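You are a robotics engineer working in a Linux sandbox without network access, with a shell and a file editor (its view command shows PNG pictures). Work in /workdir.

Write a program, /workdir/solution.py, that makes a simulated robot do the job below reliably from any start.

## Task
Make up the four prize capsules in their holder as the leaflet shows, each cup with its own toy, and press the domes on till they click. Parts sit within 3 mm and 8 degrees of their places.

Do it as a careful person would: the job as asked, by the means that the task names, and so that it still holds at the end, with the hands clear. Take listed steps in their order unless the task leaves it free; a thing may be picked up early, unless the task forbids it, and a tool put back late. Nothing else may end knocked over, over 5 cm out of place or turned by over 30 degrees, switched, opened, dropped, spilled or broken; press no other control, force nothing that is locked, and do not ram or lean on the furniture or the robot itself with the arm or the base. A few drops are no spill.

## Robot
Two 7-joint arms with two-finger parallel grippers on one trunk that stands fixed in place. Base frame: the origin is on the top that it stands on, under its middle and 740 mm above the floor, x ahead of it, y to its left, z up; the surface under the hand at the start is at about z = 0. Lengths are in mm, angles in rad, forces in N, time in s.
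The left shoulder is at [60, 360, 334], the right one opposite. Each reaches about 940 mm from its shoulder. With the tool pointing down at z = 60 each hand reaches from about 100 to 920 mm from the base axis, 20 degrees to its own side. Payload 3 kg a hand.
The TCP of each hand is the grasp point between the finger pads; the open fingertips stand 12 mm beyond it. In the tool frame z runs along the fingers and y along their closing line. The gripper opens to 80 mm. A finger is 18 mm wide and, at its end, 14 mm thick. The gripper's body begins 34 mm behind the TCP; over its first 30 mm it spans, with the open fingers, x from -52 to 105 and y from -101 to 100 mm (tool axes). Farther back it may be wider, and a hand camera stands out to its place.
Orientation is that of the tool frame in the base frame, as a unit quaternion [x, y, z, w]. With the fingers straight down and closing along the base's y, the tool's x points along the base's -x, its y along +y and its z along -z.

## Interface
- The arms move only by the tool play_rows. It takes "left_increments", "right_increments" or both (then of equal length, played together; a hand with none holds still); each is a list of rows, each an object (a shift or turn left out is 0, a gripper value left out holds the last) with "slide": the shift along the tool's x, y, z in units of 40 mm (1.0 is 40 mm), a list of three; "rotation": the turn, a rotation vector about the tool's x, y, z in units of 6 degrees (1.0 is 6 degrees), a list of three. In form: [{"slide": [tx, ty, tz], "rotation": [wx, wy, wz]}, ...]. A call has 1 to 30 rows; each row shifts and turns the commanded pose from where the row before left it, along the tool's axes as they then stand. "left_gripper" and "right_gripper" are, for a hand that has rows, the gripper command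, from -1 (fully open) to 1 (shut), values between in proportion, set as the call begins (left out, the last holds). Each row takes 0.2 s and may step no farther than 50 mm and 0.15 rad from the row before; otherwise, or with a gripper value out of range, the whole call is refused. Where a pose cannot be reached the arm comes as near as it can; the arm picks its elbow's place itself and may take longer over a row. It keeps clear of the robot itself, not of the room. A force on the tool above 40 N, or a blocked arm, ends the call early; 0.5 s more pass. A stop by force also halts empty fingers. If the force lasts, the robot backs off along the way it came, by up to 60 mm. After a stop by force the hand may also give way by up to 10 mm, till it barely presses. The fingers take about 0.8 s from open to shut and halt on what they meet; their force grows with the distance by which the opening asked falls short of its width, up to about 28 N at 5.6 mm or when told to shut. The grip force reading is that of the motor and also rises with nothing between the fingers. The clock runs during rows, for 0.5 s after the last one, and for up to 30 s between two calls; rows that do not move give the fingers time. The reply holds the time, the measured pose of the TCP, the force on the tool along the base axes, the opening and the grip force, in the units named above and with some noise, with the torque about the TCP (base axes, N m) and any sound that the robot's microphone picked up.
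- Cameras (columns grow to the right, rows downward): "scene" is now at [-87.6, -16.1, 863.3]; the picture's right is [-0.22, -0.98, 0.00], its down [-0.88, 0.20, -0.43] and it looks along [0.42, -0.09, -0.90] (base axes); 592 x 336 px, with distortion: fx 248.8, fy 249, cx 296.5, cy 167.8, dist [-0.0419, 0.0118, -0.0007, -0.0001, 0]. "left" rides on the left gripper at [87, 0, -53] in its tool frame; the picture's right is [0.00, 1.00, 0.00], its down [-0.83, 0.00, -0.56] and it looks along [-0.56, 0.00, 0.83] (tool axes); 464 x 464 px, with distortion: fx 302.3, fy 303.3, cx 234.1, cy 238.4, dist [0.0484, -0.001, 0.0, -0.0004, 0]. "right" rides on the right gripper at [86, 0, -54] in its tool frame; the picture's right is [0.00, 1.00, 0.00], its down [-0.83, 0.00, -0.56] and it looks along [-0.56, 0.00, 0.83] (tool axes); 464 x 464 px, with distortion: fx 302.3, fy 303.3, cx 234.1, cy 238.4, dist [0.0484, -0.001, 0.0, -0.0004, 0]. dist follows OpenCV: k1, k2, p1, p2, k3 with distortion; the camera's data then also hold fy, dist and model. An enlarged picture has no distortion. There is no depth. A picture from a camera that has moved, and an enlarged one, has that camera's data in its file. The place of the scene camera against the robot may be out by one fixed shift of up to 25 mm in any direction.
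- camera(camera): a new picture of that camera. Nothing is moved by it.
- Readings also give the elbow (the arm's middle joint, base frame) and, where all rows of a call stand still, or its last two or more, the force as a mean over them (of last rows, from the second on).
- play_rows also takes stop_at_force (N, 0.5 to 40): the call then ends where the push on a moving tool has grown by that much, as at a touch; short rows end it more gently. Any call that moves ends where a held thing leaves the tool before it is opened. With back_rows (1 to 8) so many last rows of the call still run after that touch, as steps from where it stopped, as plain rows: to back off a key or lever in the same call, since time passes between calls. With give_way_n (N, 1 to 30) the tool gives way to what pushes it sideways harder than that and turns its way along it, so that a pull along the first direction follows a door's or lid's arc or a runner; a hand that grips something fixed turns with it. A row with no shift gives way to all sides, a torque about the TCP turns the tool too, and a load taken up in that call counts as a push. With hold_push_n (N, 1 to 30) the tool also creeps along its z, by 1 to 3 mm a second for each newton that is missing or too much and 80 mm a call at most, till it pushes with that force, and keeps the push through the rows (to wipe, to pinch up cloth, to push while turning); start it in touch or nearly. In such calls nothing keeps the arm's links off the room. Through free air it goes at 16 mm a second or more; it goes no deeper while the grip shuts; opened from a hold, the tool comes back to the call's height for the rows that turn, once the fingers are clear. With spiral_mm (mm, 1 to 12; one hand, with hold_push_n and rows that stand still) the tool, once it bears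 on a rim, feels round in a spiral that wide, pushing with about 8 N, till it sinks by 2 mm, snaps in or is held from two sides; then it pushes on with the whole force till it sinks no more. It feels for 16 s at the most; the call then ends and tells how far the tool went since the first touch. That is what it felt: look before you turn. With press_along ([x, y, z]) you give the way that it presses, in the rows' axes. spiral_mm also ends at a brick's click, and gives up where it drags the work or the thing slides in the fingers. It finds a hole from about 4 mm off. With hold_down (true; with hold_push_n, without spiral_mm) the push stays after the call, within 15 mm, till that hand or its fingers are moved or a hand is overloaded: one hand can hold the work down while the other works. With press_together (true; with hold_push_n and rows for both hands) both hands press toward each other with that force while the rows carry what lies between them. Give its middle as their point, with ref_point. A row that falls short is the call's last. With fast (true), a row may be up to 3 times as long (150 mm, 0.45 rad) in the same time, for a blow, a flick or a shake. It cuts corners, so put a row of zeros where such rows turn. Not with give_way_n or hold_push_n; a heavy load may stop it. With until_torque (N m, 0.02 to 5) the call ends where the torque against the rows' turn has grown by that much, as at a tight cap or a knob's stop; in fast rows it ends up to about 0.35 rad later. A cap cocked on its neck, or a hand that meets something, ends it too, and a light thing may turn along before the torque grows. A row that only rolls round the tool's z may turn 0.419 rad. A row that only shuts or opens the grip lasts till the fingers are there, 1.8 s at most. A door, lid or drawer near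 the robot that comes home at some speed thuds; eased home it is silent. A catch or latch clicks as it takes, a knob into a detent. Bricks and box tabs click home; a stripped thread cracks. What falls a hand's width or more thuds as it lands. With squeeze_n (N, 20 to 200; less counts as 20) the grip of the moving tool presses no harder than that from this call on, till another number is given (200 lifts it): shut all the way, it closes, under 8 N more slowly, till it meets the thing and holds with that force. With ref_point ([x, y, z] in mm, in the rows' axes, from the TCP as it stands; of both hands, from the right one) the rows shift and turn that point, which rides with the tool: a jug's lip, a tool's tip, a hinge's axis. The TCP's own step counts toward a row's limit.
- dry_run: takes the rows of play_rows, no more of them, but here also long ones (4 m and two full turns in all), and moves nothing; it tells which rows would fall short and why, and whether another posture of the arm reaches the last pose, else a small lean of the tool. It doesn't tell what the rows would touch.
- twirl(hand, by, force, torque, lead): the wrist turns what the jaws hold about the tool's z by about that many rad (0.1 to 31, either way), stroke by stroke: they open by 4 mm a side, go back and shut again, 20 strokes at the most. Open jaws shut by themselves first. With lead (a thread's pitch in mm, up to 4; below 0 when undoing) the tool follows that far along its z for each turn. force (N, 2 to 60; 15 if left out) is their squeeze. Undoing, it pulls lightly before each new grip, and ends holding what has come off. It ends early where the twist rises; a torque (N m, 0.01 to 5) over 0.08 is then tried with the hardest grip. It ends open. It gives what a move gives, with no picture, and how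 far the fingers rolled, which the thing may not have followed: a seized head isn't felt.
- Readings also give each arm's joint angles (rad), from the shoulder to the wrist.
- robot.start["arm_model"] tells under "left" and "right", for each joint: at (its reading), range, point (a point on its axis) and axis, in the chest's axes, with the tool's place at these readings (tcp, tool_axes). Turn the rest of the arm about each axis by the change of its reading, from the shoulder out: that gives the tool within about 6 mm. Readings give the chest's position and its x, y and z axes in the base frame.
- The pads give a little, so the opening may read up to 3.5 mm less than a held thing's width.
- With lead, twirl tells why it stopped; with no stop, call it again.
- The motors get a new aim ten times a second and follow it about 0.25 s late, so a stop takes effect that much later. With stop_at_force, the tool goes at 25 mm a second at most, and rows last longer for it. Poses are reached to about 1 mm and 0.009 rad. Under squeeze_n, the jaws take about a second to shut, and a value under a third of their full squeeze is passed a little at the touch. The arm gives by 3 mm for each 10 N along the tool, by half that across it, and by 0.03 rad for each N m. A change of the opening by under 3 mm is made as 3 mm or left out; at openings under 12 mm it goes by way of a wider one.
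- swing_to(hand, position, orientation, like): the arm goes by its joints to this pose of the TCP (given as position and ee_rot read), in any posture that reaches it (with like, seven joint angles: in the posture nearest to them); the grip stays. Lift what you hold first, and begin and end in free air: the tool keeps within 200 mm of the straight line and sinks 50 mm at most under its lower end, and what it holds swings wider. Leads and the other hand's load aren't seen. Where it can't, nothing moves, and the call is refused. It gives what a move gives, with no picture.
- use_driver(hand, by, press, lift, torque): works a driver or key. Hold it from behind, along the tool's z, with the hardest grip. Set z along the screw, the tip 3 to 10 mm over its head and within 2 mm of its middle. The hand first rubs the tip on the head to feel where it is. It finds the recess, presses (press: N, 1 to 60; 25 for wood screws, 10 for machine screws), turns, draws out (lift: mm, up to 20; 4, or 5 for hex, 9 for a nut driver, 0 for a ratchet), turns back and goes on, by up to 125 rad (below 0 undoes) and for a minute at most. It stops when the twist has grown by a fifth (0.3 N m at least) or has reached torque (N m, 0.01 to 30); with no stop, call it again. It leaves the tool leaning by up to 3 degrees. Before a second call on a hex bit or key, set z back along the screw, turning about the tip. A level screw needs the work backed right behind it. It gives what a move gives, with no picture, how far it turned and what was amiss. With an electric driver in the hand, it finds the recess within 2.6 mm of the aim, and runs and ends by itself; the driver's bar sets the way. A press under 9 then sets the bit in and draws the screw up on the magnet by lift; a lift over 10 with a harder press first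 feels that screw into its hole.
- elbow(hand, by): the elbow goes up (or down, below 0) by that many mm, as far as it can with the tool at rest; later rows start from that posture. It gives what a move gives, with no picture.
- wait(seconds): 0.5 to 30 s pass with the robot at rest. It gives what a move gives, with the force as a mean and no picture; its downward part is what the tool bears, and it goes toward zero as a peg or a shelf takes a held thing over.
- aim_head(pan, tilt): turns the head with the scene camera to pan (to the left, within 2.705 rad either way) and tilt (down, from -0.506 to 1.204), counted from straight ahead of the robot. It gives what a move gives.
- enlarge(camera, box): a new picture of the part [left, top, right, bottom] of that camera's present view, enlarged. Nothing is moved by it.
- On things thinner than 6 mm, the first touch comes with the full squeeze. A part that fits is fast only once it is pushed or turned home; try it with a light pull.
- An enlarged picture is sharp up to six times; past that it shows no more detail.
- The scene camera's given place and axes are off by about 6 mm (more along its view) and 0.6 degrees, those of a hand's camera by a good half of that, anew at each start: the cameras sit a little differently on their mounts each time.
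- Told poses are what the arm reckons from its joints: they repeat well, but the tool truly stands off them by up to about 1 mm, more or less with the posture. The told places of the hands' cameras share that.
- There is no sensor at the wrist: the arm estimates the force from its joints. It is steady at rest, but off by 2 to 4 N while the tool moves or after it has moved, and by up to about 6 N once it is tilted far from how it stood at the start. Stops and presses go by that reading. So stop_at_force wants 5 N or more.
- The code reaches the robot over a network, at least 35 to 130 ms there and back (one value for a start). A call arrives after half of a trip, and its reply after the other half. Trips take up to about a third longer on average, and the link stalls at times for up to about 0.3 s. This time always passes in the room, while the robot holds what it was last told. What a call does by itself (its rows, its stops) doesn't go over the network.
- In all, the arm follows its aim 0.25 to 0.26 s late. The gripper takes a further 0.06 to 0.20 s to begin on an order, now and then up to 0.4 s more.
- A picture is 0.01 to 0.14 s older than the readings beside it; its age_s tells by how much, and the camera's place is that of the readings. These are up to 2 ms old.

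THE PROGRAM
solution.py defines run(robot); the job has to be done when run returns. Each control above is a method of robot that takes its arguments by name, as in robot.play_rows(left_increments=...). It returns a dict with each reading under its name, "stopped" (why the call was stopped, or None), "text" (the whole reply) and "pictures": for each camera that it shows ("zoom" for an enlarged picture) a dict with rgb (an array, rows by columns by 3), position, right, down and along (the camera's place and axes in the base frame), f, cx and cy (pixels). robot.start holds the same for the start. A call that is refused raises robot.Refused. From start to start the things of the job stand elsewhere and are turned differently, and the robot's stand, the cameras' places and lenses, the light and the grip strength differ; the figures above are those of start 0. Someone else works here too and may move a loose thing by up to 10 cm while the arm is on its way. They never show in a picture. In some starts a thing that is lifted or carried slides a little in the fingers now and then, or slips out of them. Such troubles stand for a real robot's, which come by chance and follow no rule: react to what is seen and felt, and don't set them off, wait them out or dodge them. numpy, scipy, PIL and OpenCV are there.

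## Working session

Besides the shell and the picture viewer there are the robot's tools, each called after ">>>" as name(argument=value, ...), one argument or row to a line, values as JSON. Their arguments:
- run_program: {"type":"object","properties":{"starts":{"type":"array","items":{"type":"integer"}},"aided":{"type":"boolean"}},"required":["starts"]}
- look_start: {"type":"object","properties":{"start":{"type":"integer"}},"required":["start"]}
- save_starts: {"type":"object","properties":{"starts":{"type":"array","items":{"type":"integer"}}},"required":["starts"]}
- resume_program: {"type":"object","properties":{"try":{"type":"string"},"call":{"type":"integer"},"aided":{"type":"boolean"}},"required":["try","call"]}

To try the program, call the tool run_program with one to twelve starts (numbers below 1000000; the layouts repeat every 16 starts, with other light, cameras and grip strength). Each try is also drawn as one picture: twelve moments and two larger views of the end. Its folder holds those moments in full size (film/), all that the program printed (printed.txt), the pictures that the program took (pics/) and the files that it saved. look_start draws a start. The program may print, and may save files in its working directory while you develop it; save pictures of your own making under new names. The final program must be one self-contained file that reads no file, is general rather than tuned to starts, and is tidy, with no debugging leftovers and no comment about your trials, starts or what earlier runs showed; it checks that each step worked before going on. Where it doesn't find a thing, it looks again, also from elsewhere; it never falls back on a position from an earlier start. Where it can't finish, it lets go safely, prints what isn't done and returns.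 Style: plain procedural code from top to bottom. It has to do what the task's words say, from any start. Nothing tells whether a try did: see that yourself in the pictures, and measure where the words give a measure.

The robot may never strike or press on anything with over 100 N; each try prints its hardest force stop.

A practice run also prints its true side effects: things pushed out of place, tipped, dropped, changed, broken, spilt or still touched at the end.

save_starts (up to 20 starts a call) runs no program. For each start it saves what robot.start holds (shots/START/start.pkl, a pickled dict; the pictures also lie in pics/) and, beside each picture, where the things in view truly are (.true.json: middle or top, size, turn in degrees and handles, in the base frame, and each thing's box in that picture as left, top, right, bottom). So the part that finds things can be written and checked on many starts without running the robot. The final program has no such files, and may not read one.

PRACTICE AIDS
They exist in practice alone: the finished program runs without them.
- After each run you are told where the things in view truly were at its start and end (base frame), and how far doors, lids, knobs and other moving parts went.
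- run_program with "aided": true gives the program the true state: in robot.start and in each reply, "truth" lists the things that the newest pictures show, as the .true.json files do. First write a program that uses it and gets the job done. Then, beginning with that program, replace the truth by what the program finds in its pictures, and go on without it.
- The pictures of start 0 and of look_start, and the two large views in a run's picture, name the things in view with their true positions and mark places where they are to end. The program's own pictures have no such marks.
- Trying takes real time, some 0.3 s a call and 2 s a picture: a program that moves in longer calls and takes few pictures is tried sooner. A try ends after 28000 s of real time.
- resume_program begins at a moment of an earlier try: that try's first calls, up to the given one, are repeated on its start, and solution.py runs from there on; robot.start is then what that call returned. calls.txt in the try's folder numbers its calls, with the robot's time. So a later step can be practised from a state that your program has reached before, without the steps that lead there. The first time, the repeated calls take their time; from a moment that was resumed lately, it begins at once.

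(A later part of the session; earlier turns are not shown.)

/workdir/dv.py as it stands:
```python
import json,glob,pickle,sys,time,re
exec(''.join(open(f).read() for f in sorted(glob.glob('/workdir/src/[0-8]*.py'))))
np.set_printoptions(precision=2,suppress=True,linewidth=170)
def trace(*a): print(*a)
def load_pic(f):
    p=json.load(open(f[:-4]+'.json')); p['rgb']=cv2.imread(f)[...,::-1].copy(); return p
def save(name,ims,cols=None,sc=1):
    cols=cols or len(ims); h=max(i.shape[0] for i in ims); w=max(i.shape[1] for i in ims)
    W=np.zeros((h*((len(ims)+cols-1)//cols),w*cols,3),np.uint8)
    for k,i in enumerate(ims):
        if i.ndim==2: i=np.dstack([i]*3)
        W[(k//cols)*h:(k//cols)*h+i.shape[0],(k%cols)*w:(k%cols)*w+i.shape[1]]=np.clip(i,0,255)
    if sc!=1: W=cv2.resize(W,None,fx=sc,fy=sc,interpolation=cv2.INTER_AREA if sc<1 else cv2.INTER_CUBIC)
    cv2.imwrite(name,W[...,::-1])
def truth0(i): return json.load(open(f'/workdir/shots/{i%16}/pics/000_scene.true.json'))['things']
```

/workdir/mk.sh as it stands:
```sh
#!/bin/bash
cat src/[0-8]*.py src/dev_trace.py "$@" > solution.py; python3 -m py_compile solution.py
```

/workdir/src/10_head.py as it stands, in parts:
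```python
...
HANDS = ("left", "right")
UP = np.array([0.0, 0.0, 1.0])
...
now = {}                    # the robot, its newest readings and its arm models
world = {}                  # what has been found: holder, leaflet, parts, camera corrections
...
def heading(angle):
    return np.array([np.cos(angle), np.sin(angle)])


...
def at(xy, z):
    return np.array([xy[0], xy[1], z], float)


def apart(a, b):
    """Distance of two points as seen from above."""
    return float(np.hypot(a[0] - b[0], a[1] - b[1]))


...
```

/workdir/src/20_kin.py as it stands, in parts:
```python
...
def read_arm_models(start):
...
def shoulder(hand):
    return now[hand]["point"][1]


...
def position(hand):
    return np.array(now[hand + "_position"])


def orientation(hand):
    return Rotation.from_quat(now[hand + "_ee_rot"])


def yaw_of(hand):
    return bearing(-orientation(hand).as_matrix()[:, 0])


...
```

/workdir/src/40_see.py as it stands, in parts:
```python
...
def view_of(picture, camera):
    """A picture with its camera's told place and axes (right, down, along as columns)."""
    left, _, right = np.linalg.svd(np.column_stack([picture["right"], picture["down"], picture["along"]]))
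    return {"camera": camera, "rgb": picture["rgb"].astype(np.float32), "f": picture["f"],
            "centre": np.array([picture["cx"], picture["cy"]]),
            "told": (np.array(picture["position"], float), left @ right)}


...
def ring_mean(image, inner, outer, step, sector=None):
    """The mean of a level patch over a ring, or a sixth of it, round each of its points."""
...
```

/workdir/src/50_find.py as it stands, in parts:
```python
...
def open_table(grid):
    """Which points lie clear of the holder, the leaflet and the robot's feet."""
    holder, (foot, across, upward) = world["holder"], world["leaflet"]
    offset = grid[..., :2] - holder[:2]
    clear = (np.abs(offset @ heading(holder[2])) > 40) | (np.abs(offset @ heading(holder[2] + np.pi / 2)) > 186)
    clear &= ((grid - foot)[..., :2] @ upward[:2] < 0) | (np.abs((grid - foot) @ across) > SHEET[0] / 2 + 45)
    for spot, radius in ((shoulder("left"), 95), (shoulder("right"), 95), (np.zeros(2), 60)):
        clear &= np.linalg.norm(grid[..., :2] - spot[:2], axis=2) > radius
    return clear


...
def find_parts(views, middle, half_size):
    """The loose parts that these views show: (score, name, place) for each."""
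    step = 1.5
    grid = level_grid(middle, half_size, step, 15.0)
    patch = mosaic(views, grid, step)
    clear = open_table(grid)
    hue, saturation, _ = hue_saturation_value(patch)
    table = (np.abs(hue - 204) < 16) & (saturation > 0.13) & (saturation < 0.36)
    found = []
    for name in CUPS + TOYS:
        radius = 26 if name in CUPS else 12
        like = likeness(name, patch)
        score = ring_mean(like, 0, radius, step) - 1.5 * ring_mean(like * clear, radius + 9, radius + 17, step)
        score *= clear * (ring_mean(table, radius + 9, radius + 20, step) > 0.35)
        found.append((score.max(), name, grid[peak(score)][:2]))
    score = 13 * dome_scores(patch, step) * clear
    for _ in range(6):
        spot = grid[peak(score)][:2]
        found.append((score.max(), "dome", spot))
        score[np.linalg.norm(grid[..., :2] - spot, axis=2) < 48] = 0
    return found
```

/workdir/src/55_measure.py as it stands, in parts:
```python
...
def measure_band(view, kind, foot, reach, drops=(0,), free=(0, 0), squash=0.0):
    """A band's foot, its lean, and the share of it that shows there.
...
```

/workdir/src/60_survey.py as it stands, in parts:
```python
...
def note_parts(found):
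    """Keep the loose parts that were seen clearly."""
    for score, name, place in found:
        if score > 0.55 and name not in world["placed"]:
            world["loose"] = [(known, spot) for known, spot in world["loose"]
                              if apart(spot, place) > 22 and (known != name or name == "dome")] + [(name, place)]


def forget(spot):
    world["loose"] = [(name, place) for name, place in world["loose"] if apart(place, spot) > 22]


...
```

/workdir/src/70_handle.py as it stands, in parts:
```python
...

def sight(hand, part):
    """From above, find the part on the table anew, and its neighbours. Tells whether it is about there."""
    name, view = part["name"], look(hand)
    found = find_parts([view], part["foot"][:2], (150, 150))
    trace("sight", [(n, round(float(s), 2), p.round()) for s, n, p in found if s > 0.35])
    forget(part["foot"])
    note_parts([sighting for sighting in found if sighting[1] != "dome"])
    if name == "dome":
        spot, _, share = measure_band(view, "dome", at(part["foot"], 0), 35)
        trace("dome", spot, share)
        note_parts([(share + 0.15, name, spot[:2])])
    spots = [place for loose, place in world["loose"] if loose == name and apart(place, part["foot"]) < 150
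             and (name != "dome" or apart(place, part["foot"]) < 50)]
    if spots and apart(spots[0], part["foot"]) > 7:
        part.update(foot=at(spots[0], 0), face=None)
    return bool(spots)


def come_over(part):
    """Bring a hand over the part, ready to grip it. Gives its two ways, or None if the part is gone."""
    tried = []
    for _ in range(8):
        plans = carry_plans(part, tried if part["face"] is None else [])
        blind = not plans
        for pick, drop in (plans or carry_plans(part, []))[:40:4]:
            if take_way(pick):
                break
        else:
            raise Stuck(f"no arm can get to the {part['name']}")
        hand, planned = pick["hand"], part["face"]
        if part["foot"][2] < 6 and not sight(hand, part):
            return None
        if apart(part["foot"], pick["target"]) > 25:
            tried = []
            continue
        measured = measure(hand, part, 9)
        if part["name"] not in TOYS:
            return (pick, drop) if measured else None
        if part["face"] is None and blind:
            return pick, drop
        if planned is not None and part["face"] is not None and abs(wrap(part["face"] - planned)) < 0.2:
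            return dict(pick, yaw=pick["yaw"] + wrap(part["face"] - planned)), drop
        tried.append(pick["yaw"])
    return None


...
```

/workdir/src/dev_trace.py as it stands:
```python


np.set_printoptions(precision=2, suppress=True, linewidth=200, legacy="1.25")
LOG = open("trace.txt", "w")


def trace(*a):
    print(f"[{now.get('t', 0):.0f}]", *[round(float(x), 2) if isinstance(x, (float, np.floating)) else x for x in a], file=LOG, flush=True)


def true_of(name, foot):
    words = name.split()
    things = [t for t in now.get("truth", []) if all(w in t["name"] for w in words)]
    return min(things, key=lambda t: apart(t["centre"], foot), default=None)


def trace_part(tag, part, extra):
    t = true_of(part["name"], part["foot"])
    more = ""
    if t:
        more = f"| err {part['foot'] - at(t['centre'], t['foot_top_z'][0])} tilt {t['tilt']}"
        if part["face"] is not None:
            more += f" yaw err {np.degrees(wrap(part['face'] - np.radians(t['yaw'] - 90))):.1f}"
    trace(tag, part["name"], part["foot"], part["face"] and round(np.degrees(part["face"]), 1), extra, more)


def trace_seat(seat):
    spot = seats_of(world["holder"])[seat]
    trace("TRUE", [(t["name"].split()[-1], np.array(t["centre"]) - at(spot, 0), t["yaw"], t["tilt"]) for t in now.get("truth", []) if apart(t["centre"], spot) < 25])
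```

>>> run_program(
  starts=[0],
  aided=true,
)

```text
start 0: the program ran to its end; ended at 182 s after 143 calls; force stops 0; side effects: none; picture: runs/012_start0/film.png
truly, at the start (base frame, mm): pink capsule cup middle [82.0, 184.0, 13.0], turned 34.0 degrees; toy doll middle [198.0, -45.0, 16.0], turned 23.0 degrees; blue capsule cup middle [312.0, 185.0, 13.0], turned 163.0 degrees; toy cat middle [306.0, 258.0, 18.0], turned 11.0 degrees; orange capsule cup middle [229.0, 289.0, 13.0], turned -108.0 degrees; toy chick middle [118.0, -204.0, 16.0], turned 118.0 degrees; purple capsule cup middle [391.0, 300.0, 13.0], turned -136.0 degrees; toy frog middle [197.0, 8.0, 15.0], turned 126.0 degrees; clear capsule dome middle [216.0, -342.0, 16.0], turned 37.0 degrees; clear capsule dome middle [400.0, -273.0, 16.0], turned 149.0 degrees; clear capsule dome middle [82.0, -117.0, 16.0], turned 34.0 degrees; clear capsule dome middle [193.0, -434.0, 16.0], turned -82.0 degrees; capsule leaflet middle [575.0, 34.0, 133.0], turned -83.0 degrees; gift box leaflet middle [851.0, 280.0, 133.0], turned 90.0 degrees
truly, at the end (base frame, mm): pink capsule cup middle [290.0, 40.0, 25.0], turned -26.0 degrees; toy doll middle [290.0, 40.0, 32.0], turned -91.0 degrees; blue capsule cup middle [290.0, -40.0, 25.0], turned -167.0 degrees; toy cat middle [306.0, 258.0, 18.0], turned 11.0 degrees; orange capsule cup middle [290.0, -120.0, 25.0], turned 161.0 degrees; toy chick middle [118.0, -204.0, 16.0], turned 118.0 degrees; purple capsule cup middle [289.0, -199.0, 25.0], turned -136.0 degrees; toy frog middle [197.0, 8.0, 15.0], turned 126.0 degrees; clear capsule dome middle [216.0, -342.0, 16.0], turned 37.0 degrees; clear capsule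 dome middle [400.0, -273.0, 16.0], turned 149.0 degrees; clear capsule dome middle [82.0, -117.0, 16.0], turned 34.0 degrees; clear capsule dome middle [193.0, -434.0, 16.0], turned -82.0 degrees; capsule leaflet middle [575.0, 34.0, 133.0], turned -83.0 degrees
Not done: no arm can get to the cat
```

```bash
cd /workdir && grep -v -E "swing|route" runs/012_start0/trace.txt | cut -c1-230; tail -5 runs/012_start0/trace.txt
```

```text
[12] holder (32.078293, array([292., -69.,   0.]))
[12] leaflet width 435.87
[12] leaflet [0.99 1.   1.   1.  ] 0.0
[12] leaflet [1.   0.67 1.   0.76] 0.12
[18] holder (30.53265, array([287.5, -76.5,   0. ]))
[27] votes [0.27 0.97 0.93 0.85 0.42 0.95 0.97 0.47 0.79 0.93 0.97 0.12]
[27] calibrated left 3 [289.78 -81.46   0.  ] 0.95 [-4.64  2.02  3.5   0.04  0.02  0.07]
[27] holder (32.23279, array([291.28, -69.46,   0.  ]))
[27] votes [0.   0.   0.   0.   0.   0.   0.   0.37 0.68 0.69 0.7  0.7  0.   0.   0.   0.   0.   0.   0.   0.21 0.77 0.76 0.76 0.75]
[27] scene fix [  0.94 -13.34  -4.9 ]
[27] leaflet width 431.39
[37] holder (31.628628, array([286.78, -78.46,   0.  ]))
[46] votes [0.25 0.97 0.95 0.89 0.44 0.96 0.96 0.47 0.84 0.94 0.97 0.19]
[46] calibrated right 3 [289.76 -80.04  -0.  ] 0.95 [-3.34  2.82  0.61  0.06  0.03  0.08]
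[46] holder (32.15735, array([291.26, -69.54,   0.  ]))
[46] votes [0.   0.   0.   0.   0.   0.   0.   0.37 0.68 0.68 0.7  0.7  0.   0.   0.   0.   0.   0.   0.   0.21 0.77 0.76 0.76 0.75]
[46] scene fix [  0.92 -11.93  -4.9 ]
[46] leaflet width 431.39
[46] loose [('pink cup', array([ 82. , 184.5])), ('blue cup', array([313., 186.])), ('orange cup', array([227.5, 289.5])), ('purple cup', array([391. , 301.5])), ('doll', array([196., -45.])), ('cat', array([310. , 262.5])), ('chi
[46] ===== pink cup 0 [ 82.  184.5   0. ]
[51] sight [('pink cup', 0.95, array([ 82., 189.])), ('doll', 0.39, array([ 82., 196.])), ('cat', 0.79, array([ 66., 264.]))]
[51] band pink cup [ 82.1  184.98   0.  ] None 1.0 | err [0.1  0.98 0.  ] tilt 0
[56] band pink cup [ 81.95 184.61   0.55] None 1.0 | err [-0.05  0.61  0.55] tilt 0
[59] gripped 49.4 [ 82.1 184.7  23.8]
[65] under [ -0.58   0.16 -12.  ] 0.64
[65] held (3, 0.1) 0.6 [-0.25  0.42  0.68] [0.12 0.04 0.63] 0.97
[65] held (3, 0) 0.6 [-0.19  0.37  0.65] [0.   0.   0.65] 0.97
[65] held (0, 0) 0.6 [0.69 0.31 0.  ] [-0.    0.    0.92] 0.79
[65] over pink cup [289.9   39.89  46.75] None 0 | err [-0.1  -0.11  0.75] tilt 0
[66] line up [0.13 0.22] -0.05
[68] down [290.6  40.1  35.9] None 0.3
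[72] band pink cup [289.57  39.89  12.  ] None 1.0 | err [-0.43 -0.11 -0.  ] tilt 0
[72] sits pink cup [ 0.02 -0.17 12.  ] 0.44 0.0
[72] ===== blue cup 1 [313. 186.   0.]
[74] sight [('blue cup', 0.77, array([314., 186.])), ('cat', 0.86, array([314., 270.]))]
[74] band blue cup [311.61 184.74  -0.  ] None 1.0 | err [-0.39 -0.26 -0.  ] tilt 0
[79] band blue cup [312.02 184.95   0.12] None 1.0 | err [ 0.02 -0.05  0.12] tilt 0
[82] gripped 49.7 [311.9 184.7  24.1]
[86] under [ -0.22  -0.23 -12.  ] 0.65
[86] held (3, 0.1) 0.45 [-0.3   0.74  0.05] [ 0.92 -0.09  0.46] 0.83
[86] held (3, 0) 0.45 [ 1.73  0.46 -1.11] [0.   0.   0.76] 0.67
[86] held (0, 0) 0.45 [ 0.4   0.22 -0.  ] [ 0.   -0.    0.75] 0.97
[86] over blue cup [289.58 -39.99  48.32] None 0 | err [-0.42  0.01  0.32] tilt 0
[88] line up [-0.33 -0.09] -0.18
[89] down [290.6 -40.1  36.3] None 0.5
[93] band blue cup [290.42 -40.17  12.  ] None 1.0 | err [ 0.42 -0.17 -0.  ] tilt 0
[93] sits blue cup [ 0.68  0.   12.  ] 0.49 0.0
[93] ===== orange cup 2 [227.5 289.5   0. ]
[95] sight [('orange cup', 1.0, array([226., 292.])), ('cat', 0.99, array([307., 261.]))]
[95] band orange cup [228.05 289.12   0.  ] None 1.0 | err [-0.95  0.12  0.  ] tilt 0
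[101] band orange cup [228.47 289.21   0.45] None 0.93 | err [-0.53  0.21  0.45] tilt 0
[104] gripped 49.7 [227.7 288.9  24.5]
[108] under [ -0.05   0.03 -12.  ] 0.63
[108] held (3, 0.1) 0.45 [-1.05  0.3   1.15] [ 0.29 -0.26  0.5 ] 0.94
[108] held (3, 0) 0.45 [-0.11  0.25  0.63] [ 0.   -0.    0.68] 0.96
[108] held (0, 0) 0.45 [0.73 0.2  0.  ] [-0.    0.    0.97] 0.81
[108] over orange cup [ 289.09 -121.09   48.05] None 0 | err [-0.91 -0.09  1.05] tilt 0
[110] line up [ 0.09 -0.02] 0.05
[112] down [ 290.2 -119.4   36.7] None 0.1
[115] band orange cup [ 289.61 -119.35   12.  ] None 1.0 | err [-0.39  0.65 -0.  ] tilt 0
[115] sits orange cup [ 0.06  0.54 12.  ] 0.49 0.0
[115] ===== purple cup 3 [391.  301.5   0. ]
[123] sight [('purple cup', 0.8, array([394., 297.])), ('cat', 0.83, array([457., 218.]))]
[123] band purple cup [391.13 298.91  -0.  ] None 1.0 | err [ 0.13 -1.09 -0.  ] tilt 0
[129] band purple cup [391.2  298.86   0.1 ] None 1.0 | err [ 0.2  -1.14  0.1 ] tilt 0
[132] gripped 49.7 [391.3 298.9  23.8]
[138] under [  0.51  -1.52 -12.  ] 0.44
[138] held (3, 0.1) 0.45 [-0.7  -1.66  0.65] [-0.36 -0.13  0.47] 1.0
[138] held (3, 0) 0.45 [ 0.16 -1.64  0.18] [-0.    0.    0.65] 1.0
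[138] held (0, 0) 0.45 [ 0.43 -1.66  0.01] [0.   0.   0.73] 1.0
[138] over purple cup [ 287.47 -200.94   48.2 ] None 0 | err [ 0.47 -1.94  0.2 ] tilt 0
[140] line up [ 0.54 -0.03] -0.0
[141] down [ 290.9 -200.4   36. ] None -0.8
[145] band purple cup [ 289.83 -201.11   12.  ] None 1.0 | err [ 0.83 -2.11 -0.  ] tilt 0
[145] sits purple cup [-0.3   0.22 12.  ] 0.38 0.0
[145] ===== doll 0 [196. -45.   0.]
[147] sight [('doll', 1.0, array([200., -48.])), ('cat', 0.45, array([250.,   3.])), ('frog', 0.98, array([196.,   6.]))]
[147] face doll [196. -45.   0.] None False | err [-2.  0.  0.] tilt 0
[151] sight [('doll', 1.0, array([198., -48.])), ('cat', 0.47, array([  86., -129.])), ('chick', 0.85, array([ 127., -186.])), ('frog', 0.67, array([198.,   6.])), ('dome', 1.23, array([  76., -134.]))]
[151] face doll [196. -45.   0.] None False | err [-2.  0.  0.] tilt 0
[160] sight [('doll', 0.9, array([196., -39.])), ('frog', 0.89, array([198.,   6.]))]
[160] face doll [198.37 -45.79   0.  ] -67.3 True | err [ 0.37 -0.79  0.  ] tilt 0 yaw err -0.3
[161] sight [('doll', 0.89, array([195., -40.])), ('frog', 0.89, array([197.,   7.])), ('dome', 0.36, array([74., 61.]))]
[161] face doll [198.36 -45.78   0.  ] -66.9 True | err [ 0.36 -0.78  0.  ] tilt 0 yaw err 0.1
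[168] face doll [198.27 -45.76   0.  ] -66.9 True | err [ 0.27 -0.76  0.  ] tilt 0 yaw err 0.1
[170] gripped 19.4 [198.7 -45.9  34.5]
[175] under [-0.17 -0.29 -4.  ] 0.78
[175] face doll [290.79  39.88  47.5 ] -179.6 True | err [-0.21 -0.12  0.5 ] tilt 0 yaw err 0.4
[175] held [-0.37  0.18  0.  ] 0.5
[175] over doll [290.79  39.88  47.5 ] -179.6 0 | err [-0.21 -0.12  0.5 ] tilt 0 yaw err 0.4
[176] line up [-0.15 -0.42] 0.0
[178] down [289.7  39.5  51. ] None 0.2
[182] face doll [289.85  39.83  16.  ] 179.4 True | err [-0.15 -0.17  0.  ] tilt 0 yaw err 0.4
[182] sits doll [ 0.02 -0.5  16.  ] 0.45 0.39
[182] ===== cat 1 [457.  217.5   0. ]
[176] line up [-0.15 -0.42] 0.0
[178] down [289.7  39.5  51. ] None 0.2
[182] face doll [289.85  39.83  16.  ] 179.4 True | err [-0.15 -0.17  0.  ] tilt 0 yaw err 0.4
[182] sits doll [ 0.02 -0.5  16.  ] 0.45 0.39
[182] ===== cat 1 [457.  217.5   0. ]
```

```bash
cd /workdir && python3 - <<'E'
from dv import *
for i in range(16):
    s=pickle.load(open(f'shots/{i}/start.pkl','rb')); read_arm_models(s)
    T=truth0(i); P=np.array([t['centre'][:2] for t in T if 'capsule cup' in t['name'] or 'toy' in t['name'] or 'dome' in t['name']])
    l=[t for t in T if t['name']=='capsule leaflet'][0]; a=np.radians(l['yaw']); ac=heading(a); bk=heading(a+np.pi/2); foot=np.array(l['centre'][:2])-96*bk
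    dl=np.hypot(np.maximum(np.abs((P-foot)@ac)-210,0),np.maximum(-(P-foot)@bk,0)).min()
    D=np.linalg.norm(P[:,None]-P,axis=2)+999*np.eye(len(P))
    print(i,len(P),'shoulder',min(np.linalg.norm(P-shoulder(h)[:2],axis=1).min() for h in HANDS).round(),'mast',np.linalg.norm(P,axis=1).min().round(),'leaf',dl.round(),'pair',D.min().round(),P.min(0),P.max(0),[t['name'] for t in T if not any(k in t['name'] for k in('capsule','toy'))])
E
```

```text
0 12 shoulder 152.0 mast 143.0 leaf 94.0 pair 53.0 [  82. -434.] [400. 300.] ['gift box leaflet']
1 11 shoulder 165.0 mast 230.0 leaf 76.0 pair 67.0 [ 176. -591.] [445. 306.] ['gift box leaflet']
2 12 shoulder 199.0 mast 225.0 leaf 49.0 pair 54.0 [ 175. -538.] [484. 336.] ['gift box leaflet']
3 11 shoulder 149.0 mast 197.0 leaf 72.0 pair 74.0 [  93. -512.] [447. 339.] []
4 11 shoulder 152.0 mast 175.0 leaf 77.0 pair 84.0 [ 173. -432.] [472. 261.] ['gift box leaflet']
5 11 shoulder 136.0 mast 242.0 leaf 58.0 pair 88.0 [ 130. -486.] [442. 192.] []
6 12 shoulder 161.0 mast 136.0 leaf 95.0 pair 72.0 [ 115. -230.] [435. 467.] []
7 12 shoulder 175.0 mast 177.0 leaf 74.0 pair 72.0 [  90. -482.] [465. 445.] []
8 9 shoulder 209.0 mast 148.0 leaf 79.0 pair 90.0 [ 144. -677.] [529. 130.] []
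9 12 shoulder 155.0 mast 127.0 leaf 68.0 pair 81.0 [  87. -425.] [436. 311.] ['gift box leaflet']
10 12 shoulder 187.0 mast 153.0 leaf 60.0 pair 84.0 [ 148. -420.] [469. 425.] []
11 12 shoulder 192.0 mast 154.0 leaf 59.0 pair 73.0 [  44. -274.] [511. 379.] []
12 11 shoulder 195.0 mast 120.0 leaf 78.0 pair 69.0 [ 110. -387.] [455. 318.] []
13 12 shoulder 199.0 mast 123.0 leaf 71.0 pair 88.0 [  81. -323.] [518. 430.] []
14 12 shoulder 143.0 mast 177.0 leaf 63.0 pair 69.0 [  69. -467.] [471. 398.] ['gift box leaflet']
15 12 shoulder 153.0 mast 205.0 leaf 70.0 pair 72.0 [  92. -392.] [438. 402.] []
```

```bash
cd /workdir && df -h . | tail -1; du -sh runs/012_start0; ls runs/012_start0/pics | grep -c zoom.png; grep -c enlarge runs/012_start0/calls.txt; sed -n '1,3p;30,36p' runs/012_start0/calls.txt | cut -c1-200
cat >> src/dev_trace.py <<'E'


import copy
import pickle
import sys
LOOKS = open("looks.pkl", "wb")
plain_look = look


def look(camera, point=None, width=None):
    view = plain_look(camera, point, width)
    frame = sys._getframe(1)
    pickle.dump({"camera": camera, "point": point, "width": width, "by": frame.f_code.co_name, "from": frame.f_back.f_code.co_name,
                 "part": copy.deepcopy(frame.f_locals.get("part")), "world": copy.deepcopy(world),
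                 "now": {k: v for k, v in now.items() if k not in ("robot", "left", "right", "head view", "arm_model", "text")}}, LOOKS)
    LOOKS.flush()
    return view
E
cat >> dv.py <<'E'
def looks(run):
    """All looks of a run, with their views."""
    fs=sorted(glob.glob(f'{run}/pics/*_zoom.png'),key=lambda f:int(f.split('/')[-1].split('_')[0])); out=[]
    with open(f'{run}/looks.pkl','rb') as h:
        for f in fs:
            try: l=pickle.load(h)
            except EOFError: break
            l['file']=f; l['run']=run; out.append(l)
    return out
def enter(l):
    world.clear(); world.update(l['world']); now.update(l['now'])
    if 'left' not in now: read_arm_models(pickle.load(open('/workdir/shots/0/start.pkl','rb')))
    return view_of(load_pic(l['file']),l['camera'])
def true_of(name, foot):
    things = [t for t in now.get("truth", []) if all(w in t["name"] for w in name.split())]
    return min(things, key=lambda t: apart(t["centre"], foot), default=None)
E
python3 - <<'E'
p='/workdir/src/50_find.py'; s=open(p).read()
s=s.replace("clear &= ((grid - foot)[..., :2] @ upward[:2] < 0) |","clear &= ((grid - foot) @ np.cross(UP, across) < -15) |")
s=s.replace('((shoulder("left"), 95), (shoulder("right"), 95), (np.zeros(2), 60))','((shoulder("left"), 105), (shoulder("right"), 105), (np.zeros(2), 60))')
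s=s.replace('''        score = ring_mean(like, 0, radius, step) - 1.5 * ring_mean(like * clear, radius + 9, radius + 17, step)
        score *= clear * (ring_mean(table, radius + 9, radius + 20, step) > 0.35)
''','''        score = ring_mean(like, 0, radius, step) - ring_mean(like * (0.7 + 0.8 * clear), radius + 9, radius + 17, step)
        score *= clear * np.clip(ring_mean(table, radius + 9, radius + 20, step) / 0.2 - 1.5, 0, 1)
''')
open(p,'w').write(s)
p='/workdir/src/70_handle.py'; s=open(p).read()
i=s.index('def sight'); j=s.index('def come_over')
s=s[:i]+'''def sight(hand, part):
    """From above, find the part on the table anew. Tells whether it is about there."""
    name, view = part["name"], look(hand)
    if name == "dome":
        spot, _, score = measure_band(view, name, at(part["foot"], 0), 35)
    else:
        score, _, spot = next(found for found in find_parts([view], part["foot"], (150, 150)) if found[1] == name)
    trace("sight", name, score, spot[:2] - part["foot"][:2])
    forget(part["foot"])
    if score < 0.5:
        return False
    if apart(spot, part["foot"]) > 10:
        part["face"] = None
    if part["face"] is None:
        part["foot"] = at(spot, 0)
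    note_parts([(1, name, part["foot"][:2])])
    return True


'''+s[j:]
open(p,'w').write(s)
E
./mk.sh
```

```text
/dev/vda        252G  1.7G   80G   2% /
19M	runs/012_start0
57
57
1 2.4 s play_rows
2 5.3 s play_rows
3 8.2 s swing_to
30 39.1 s play_rows
31 41.4 s swing_to
32 41.4 s enlarge
33 43.8 s swing_to
34 43.9 s enlarge
35 46.2 s swing_to
36 46.2 s enlarge
```

>>> run_program(
  starts=[0],
  aided=true,
)

```text
start 0: the program ran to its end; ended at 458 s after 339 calls; force stops 0; side effects: none; picture: runs/013_start0/film.png
truly, at the start (base frame, mm): pink capsule cup middle [82.0, 184.0, 13.0], turned 34.0 degrees; toy doll middle [198.0, -45.0, 16.0], turned 23.0 degrees; blue capsule cup middle [312.0, 185.0, 13.0], turned 163.0 degrees; toy cat middle [306.0, 258.0, 18.0], turned 11.0 degrees; orange capsule cup middle [229.0, 289.0, 13.0], turned -108.0 degrees; toy chick middle [118.0, -204.0, 16.0], turned 118.0 degrees; purple capsule cup middle [391.0, 300.0, 13.0], turned -136.0 degrees; toy frog middle [197.0, 8.0, 15.0], turned 126.0 degrees; clear capsule dome middle [216.0, -342.0, 16.0], turned 37.0 degrees; clear capsule dome middle [400.0, -273.0, 16.0], turned 149.0 degrees; clear capsule dome middle [82.0, -117.0, 16.0], turned 34.0 degrees; clear capsule dome middle [193.0, -434.0, 16.0], turned -82.0 degrees; capsule leaflet middle [575.0, 34.0, 133.0], turned -83.0 degrees; gift box leaflet middle [851.0, 280.0, 133.0], turned 90.0 degrees
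truly, at the end (base frame, mm): pink capsule cup middle [290.0, 40.0, 25.0], turned -11.0 degrees; toy doll middle [290.0, 40.0, 32.0], turned -91.0 degrees; blue capsule cup middle [291.0, -40.0, 25.0], turned 179.0 degrees; toy cat middle [291.0, -40.0, 34.0], turned -90.0 degrees; orange capsule cup middle [290.0, -119.0, 25.0], turned 162.0 degrees; toy chick middle [290.0, -120.0, 32.0], turned -90.0 degrees; purple capsule cup middle [290.0, -200.0, 25.0], turned -135.0 degrees; toy frog middle [293.0, -208.0, 31.0], turned -86.0 degrees; clear capsule dome middle [216.0, -342.0, 16.0], turned 37.0 degrees; clear capsule dome middle [400.0, -273.0, 16.0], turned 149.0 degrees; clear capsule dome middle [82.0, -117.0, 16.0], turned 34.0 degrees; clear capsule dome middle [193.0, -434.0, 16.0], turned -82.0 degrees; capsule leaflet middle [575.0, 34.0, 133.0], turned -83.0 degrees
Not done: the frog can't be found
```

```bash
cd /workdir && grep -v -E "swing|route|searched" runs/013_start0/trace.txt | sed -n '/===== doll/,$p' | cut -c1-200
```

```text
[145] ===== doll 0 [197.5 -45.    0. ]
[147] sight doll 1.0 [ 3. -3.]
[147] face doll [200.5 -48.    0. ] None False | err [ 2.5 -3.   0. ] tilt 0
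[150] sight doll 1.0 [-3.  0.]
[150] face doll [197.5 -48.    0. ] None False | err [-0.5 -3.   0. ] tilt 0
[154] sight doll 0.89 [-4.5  4.5]
[154] face doll [197.7  -47.72   0.  ] -66.4 True | err [-0.3  -2.72  0.  ] tilt 0 yaw err 0.6
[156] sight doll 0.89 [-3.   7.5]
[156] face doll [198.08 -47.14   0.  ] -67.1 True | err [ 0.08 -2.14  0.  ] tilt 0 yaw err -0.1
[162] face doll [198.25 -46.96   0.  ] -67.1 True | err [ 0.25 -1.96  0.  ] tilt 0 yaw err -0.1
[165] gripped 19.7 [198.1 -46.8  34.3]
[172] under [ 0.13 -1.29 -4.  ] 0.76
[172] face doll [290.57  38.63  48.  ] 180.0 True | err [-0.43 -1.37  0.  ] tilt 0 yaw err 1.0
[172] held [ 0.43 -1.07  0.  ] 0.44
[172] over doll [290.57  38.63  48.  ] 180.0 0 | err [-0.43 -1.37  0.  ] tilt 0 yaw err 1.0
[174] line up [-0.24 -0.13] -0.4
[175] down [290.5  39.9  51.3] None 0.5
[179] face doll [289.49  38.46  16.  ] 179.8 True | err [-0.51 -1.54  0.  ] tilt 0 yaw err 0.8
[179] sits doll [-0.44 -0.26 16.  ] 0.47 0.03
[179] ===== cat 1 [310.  262.5   0. ]
[188] sight cat 0.94 [ 3.  -7.5]
[188] face cat [313. 255.   0.] None False | err [ 7. -3.  0.] tilt 0
[192] sight cat 0.98 [-6. 12.]
[192] face cat [307. 267.   0.] None False | err [1. 9. 0.] tilt 0
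[195] sight cat 0.97 [-10.5  -7.5]
[195] face cat [296.5 259.5   0. ] None False | err [-9.5  1.5  0. ] tilt 0
[198] sight cat 0.93 [  7.5 -10.5]
[198] face cat [304. 249.   0.] None False | err [-2. -9.  0.] tilt 0
[200] sight cat 0.94 [-3.   1.5]
[200] face cat [301.  250.5   0. ] None False | err [-5.  -7.5  0. ] tilt 0
[206] face cat [301.  250.5   0. ] None False | err [-5.  -7.5  0. ] tilt 0
[209] gripped 21.4 [300.9 250.3  34.8]
[213] under [ 0.21  0.06 -4.  ] 0.76
[213] face cat [290.26 -40.35  57.8 ] None False | err [-6.74 -6.35  0.8 ] tilt 0
[213] over cat [290.26 -40.35  57.8 ] None 0 | err [-6.74 -6.35  0.8 ] tilt 0
[214] line up [ 0.31 -0.1 ] -0.3
[216] down [290.  -40.4  51.2] None -0.6
[220] face cat [289.94 -40.39  16.  ] None False | err [-6.06 -6.39  0.  ] tilt 0
[220] ===== cat 1 [289.94 -40.39  16.  ]
[230] face cat [289.94 -40.39  16.  ] None False | err [-6.06 -6.39  0.  ] tilt 0
[233] face cat [289.94 -40.39  16.  ] None False | err [-6.06 -6.39  0.  ] tilt 0
[236] face cat [289.94 -40.39  16.  ] None False | err [-6.06 -6.39  0.  ] tilt 0
[246] face cat [292.31 -36.32  16.  ] -75.1 True | err [-3.69 -2.32  0.  ] tilt 0 yaw err 18.9
[248] face cat [295.92 -34.13  16.  ] -94.7 True | err [-0.08 -0.13  0.  ] tilt 0 yaw err -0.7
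[249] face cat [296.09 -34.29  16.  ] -94.5 True | err [ 0.09 -0.29  0.  ] tilt 0 yaw err -0.5
[249] face cat [296.05 -34.24  16.  ] -94.7 True | err [ 0.05 -0.24  0.  ] tilt 0 yaw err -0.7
[249] sits cat [ 6.2   5.81 16.  ] 0.44 85.51
[255] face cat [296.07 -34.33  16.  ] -94.6 True | err [ 0.07 -0.33  0.  ] tilt 0 yaw err -0.6
[258] gripped 21.6 [295.6 -34.4  50.9]
[262] under [ 0.94  0.46 -4.  ] 0.82
[262] face cat [290.37 -40.5   61.3 ] -179.5 True | err [-0.63 -0.5   0.3 ] tilt 0 yaw err 0.5
[262] held [-0.31  0.17  0.  ] 0.39
[262] over cat [290.37 -40.5   61.3 ] -179.5 0 | err [-0.63 -0.5   0.3 ] tilt 0 yaw err 0.5
[264] line up [0.14 0.35] -0.2
[266] down [290.7 -39.9  51.1] None -0.1
[269] face cat [290.65 -39.89  16.  ] 179.9 True | err [-0.35  0.11  0.  ] tilt 0 yaw err -0.1
[269] sits cat [ 0.69  0.09 16.  ] 0.51 0.04
[269] ===== chick 2 [ 116.5 -204.     0. ]
[279] sight chick 0.99 [ 1.5 -1.5]
[279] face chick [ 118.5 -206.7    0. ] 29.8 True | err [ 0.5 -2.7  0. ] tilt 0 yaw err 1.8
[281] sight chick 0.95 [-1.5  0. ]
[281] face chick [ 117.79 -206.55    0.  ] 27.7 True | err [-0.21 -2.55  0.  ] tilt 0 yaw err -0.3
[287] face chick [ 117.85 -206.71    0.  ] 27.4 True | err [-0.15 -2.71  0.  ] tilt 0 yaw err -0.6
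[290] gripped 18.0 [ 118.  -207.    34.9]
[296] under [ 0.83 -0.42 -4.  ] 0.76
[296] face chick [ 287.65 -122.53   60.8 ] 179.5 True | err [ 0.65 -1.53 -0.2 ] tilt 0 yaw err -0.5
[296] held [-2.19 -1.62  0.  ] 0.19
[296] over chick [ 287.65 -122.53   60.8 ] 179.5 0 | err [ 0.65 -1.53 -0.2 ] tilt 0 yaw err -0.5
[297] line up [-0.31  1.15] -0.2
[298] line up [-0.01 -0.15] -0.3
[300] down [ 293.  -119.1   51.1] None 0.5
[304] face chick [ 290.31 -120.56   16.  ] -179.3 True | err [ 0.31 -0.56  0.  ] tilt 0 yaw err 0.7
[304] sits chick [ 0.5   0.51 16.  ] 0.5 0.91
[304] ===== frog 3 [193.    7.5   0. ]
[306] sight frog 0.93 [1.5 0. ]
[306] face frog [198.34   6.63   0.  ] 36.1 True | err [ 1.34 -1.37  0.  ] tilt 0 yaw err 0.1
[310] sight frog 0.76 [0.  1.5]
[310] face frog [196.7    6.23   0.  ] 36.8 True | err [-0.3  -1.77  0.  ] tilt 0 yaw err 0.8
[316] face frog [196.53   5.91   0.  ] 36.7 True | err [-0.47 -2.09  0.  ] tilt 0 yaw err 0.7
[319] gripped 19.7 [196.8   4.8  36.7]
[325] LOST frog [ 289.03 -200.35   57.6 ] 179.8 (True, None, 0.0) | err [  90.03 -206.35   57.6 ] tilt 0 yaw err 144.8
[328] LOST frog [ 289.03 -200.35   57.6 ] 179.8 0 | err [  90.03 -206.35   57.6 ] tilt 0 yaw err 144.8
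[334] ===== frog 3 [194.5   4.5   0. ]
[339] sight frog 0.89 [1.5 1.5]
[339] face frog [199.28   4.67   0.  ] 34.7 True | err [ 0.28 -1.33  0.  ] tilt 0 yaw err -0.3
[343] sight frog 0.76 [0. 0.]
[343] face frog [197.95   4.18   0.  ] 34.7 True | err [-1.05 -1.82  0.  ] tilt 0 yaw err -0.3
[349] face frog [197.66   3.94   0.  ] 34.8 True | err [-1.34 -2.06  0.  ] tilt 0 yaw err -0.2
[352] gripped 22.8 [197.7   3.8  33. ]
[358] under [ 0.57 -0.48 -4.  ] 0.81
[358] face frog [ 287.12 -201.52   62.  ] 179.9 True | err [ 0.12 -1.52  0.  ] tilt 0 yaw err -0.1
[358] held [-2.19 -1.05  0.  ] -0.19
[358] over frog [ 287.12 -201.52   62.  ] 179.9 0 | err [ 0.12 -1.52  0.  ] tilt 0 yaw err -0.1
[360] line up [0.06 0.52] -0.1
[361] down [ 292.2 -200.5   51.6] None -0.4
[365] face frog [ 292.61 -202.42   16.  ] 179.2 True | err [ 0.61 -1.42  0.  ] tilt 0 yaw err -0.8
[365] sits frog [ 2.65 -1.1  16.  ] 0.44 0.61
[365] ===== frog 3 [ 292.61 -202.42   16.  ]
[366] face frog [ 292.79 -202.36   16.  ] 179.1 True | err [ 0.79 -1.36  0.  ] tilt 0 yaw err -0.9
[366] face frog [ 292.8  -202.19   16.  ] 180.0 True | err [ 0.8  -1.19  0.  ] tilt 0 yaw err -0.0
[366] sits frog [ 2.73 -1.01 16.  ] 0.46 0.13
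[372] face frog [ 293.1 -202.4   16. ] 179.9 True | err [ 1.1 -1.4  0. ] tilt 0 yaw err -0.1
[375] gripped 18.7 [ 293.4 -203.5   53.8]
[381] ===== frog 3 [ 293.1 -202.4   16. ]
[382] face frog [ 293.37 -206.71   16.  ] -174.5 True | err [ 0.37 -1.71  0.  ] tilt 0 yaw err 0.5
[382] face frog [ 293.3  -206.66   16.  ] -174.8 True | err [ 0.3  -1.66  0.  ] tilt 0 yaw err 0.2
[382] sits frog [ 3.51 -5.47 16.  ] 0.45 5.37
[388] face frog [ 294.43 -206.43   16.  ] -175.0 True | err [ 1.43 -1.43  0.  ] tilt 0 yaw err -0.0
[391] gripped 20.9 [ 293.3 -207.6   51.3]
[394] LOST frog [ 291.32 -200.54   58.91] 179.5 (True, None, 0.0) | err [-1.68  7.46 42.91] tilt 0 yaw err -4.5
[397] LOST frog [ 291.32 -200.54   58.91] 179.5 0 | err [-1.68  7.46 42.91] tilt 0 yaw err -4.5
```

```bash
cd /workdir && python3 - <<'E'
from dv import *
L=looks('runs/013_start0'); ims=[]
for k,l in enumerate(L):
    if l['camera']=='scene' or not l['part']: continue
    n=l['part']['name']; h=l['camera']
    if n in('chick','frog') and l['now']['t']<380 and l['by']!='sight':
        v=enter(l); R=orientation(h); t=true_of(n,position(h))
        print(k,n,l['by'],l['from'],round(l['now']['t'],1),h,position(h),round(np.degrees(yaw_of(h)),1),np.degrees(R.as_matrix()[:2,2]),R.inv().apply(v['told'][0]-position(h)),t['centre'],t['yaw'],t['tilt'],l['now'][h+'_finger_gap'],load_pic(l['file']).get('age_s'))
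        if l['by']=='measure' and l['from']!='come_over': ims.append(v['rgb'][::-1,::-1])
save('pics/a.png',ims,5,0.5)
E
```

```text
85 chick measure come_over 278.6 left [ 116.3 -204.5   80.8] -75.2 [0. 0.] [ 85.15  -0.89 -53.9 ] [118.0, -204.0, 16.0] 118.0 0 31.7 0.023
87 chick measure come_over 281.4 left [ 118.3 -207.4   80.6] -135.1 [-0.04  0.11] [ 85.46   0.63 -54.24] [118.0, -204.0, 16.0] 118.0 0 31.7 0.021
88 chick measure take_up 287.4 left [ 118.  -206.9   34.9] -137.3 [-0.04  0.11] [ 85.14   0.74 -54.04] [118.0, -204.0, 16.0] 118.0 0 37.7 0.02
89 chick set_down put_in 295.6 left [ 289.9 -120.9   95.7] 14.7 [0. 0.] [ 87.55  -1.11 -54.2 ] [287.0, -121.0, 77.0] -90.0 0 18.0 0.043
90 chick measure set_down 295.6 left [ 289.9 -120.9   95.7] 14.7 [0. 0.] [ 87.43  -1.04 -54.2 ] [287.0, -121.0, 77.0] -90.0 0 18.0 0.046
91 chick measure sits_right 303.9 left [ 292.6 -118.8   96.8] 15.1 [-0.11 -0.02] [ 87.6   -1.09 -54.33] [290.0, -120.0, 32.0] -90.0 0 30.0 0.039
92 chick sits_right put_in 303.9 left [ 292.6 -118.8   96.8] 15.1 [-0.11 -0.02] [ 87.5   -1.12 -54.33] [290.0, -120.0, 32.0] -90.0 0 30.0 0.016
94 frog measure come_over 306.0 left [193.    7.2  79.8] -30.3 [ 0.11 -0.03] [ 85.83  -0.92 -54.07] [197.0, 8.0, 15.0] 126.0 0 30.0 0.047
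96 frog measure come_over 310.0 left [198.5   6.2  79.5] -143.9 [0.07 0.14] [ 85.53   0.46 -54.19] [197.0, 8.0, 15.0] 126.0 0 30.0 0.047
97 frog measure take_up 315.9 left [196.6   5.6  33.4] -143.3 [0.07 0.14] [ 85.4    1.04 -54.19] [197.0, 8.0, 15.0] 126.0 0 43.2 0.023
98 frog put_in run 327.7 left [ 289.5 -200.4   94.4] -0.2 [-0.11  0.23] [ 87.    -1.43 -54.03] [199.0, 6.0, 15.0] 125.0 0 69.6 0.04
107 frog measure come_over 339.3 left [194.7   4.1  79.7] -45.0 [0.3  0.12] [ 86.36  -1.53 -53.1 ] [199.0, 6.0, 15.0] 125.0 0 69.6 0.033
109 frog measure come_over 342.9 left [199.6   4.5  79.1] -145.4 [ 0.25 -0.04] [ 85.32   0.64 -54.12] [199.0, 6.0, 15.0] 125.0 0 69.6 0.04
110 frog measure take_up 349.4 left [197.7   3.8  33.1] -145.4 [ 0.03 -0.11] [ 85.45   0.81 -54.35] [199.0, 6.0, 15.0] 125.0 0 43.7 0.039
111 frog set_down put_in 357.9 left [ 289.3 -200.4   95. ] -0.2 [ 0.11 -0.11] [ 86.99  -1.36 -53.97] [287.0, -200.0, 76.0] -90.0 0 22.8 0.032
112 frog measure set_down 357.9 left [ 289.3 -200.4   95. ] -0.2 [ 0.11 -0.11] [ 86.99  -1.36 -53.97] [287.0, -200.0, 76.0] -90.0 0 22.8 0.025
113 frog measure sits_right 365.0 left [ 292.2 -199.7   95.2] -0.3 [ 0.11 -0.11] [ 87.28  -1.63 -54.17] [292.0, -201.0, 31.0] -90.0 0 36.0 0.039
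114 frog sits_right put_in 365.0 left [ 292.2 -199.7   95.2] -0.3 [ 0.11 -0.11] [ 87.28  -1.63 -54.07] [292.0, -201.0, 31.0] -90.0 0 36.0 0.016
115 frog measure come_over 366.2 left [ 293.2 -202.9   95. ] -0.8 [ 0.11 -0.12] [ 87.08  -1.33 -54.17] [292.0, -201.0, 31.0] -90.0 0 36.0 0.041
116 frog measure sits_right 366.2 left [ 293.2 -202.9   95. ] -0.8 [ 0.11 -0.12] [ 87.08  -1.23 -54.17] [292.0, -201.0, 31.0] -90.0 0 36.0 0.041
117 frog sits_right put_in 366.2 left [ 293.2 -202.9   95. ] -0.8 [ 0.11 -0.12] [ 87.08  -1.23 -54.17] [292.0, -201.0, 31.0] -90.0 0 36.0 0.028
118 frog measure take_up 372.4 left [ 293.2 -202.8   50.3] -0.7 [ 0.11 -0.  ] [ 86.98  -1.34 -54.07] [292.0, -201.0, 31.0] -90.0 0 43.9 0.023
```

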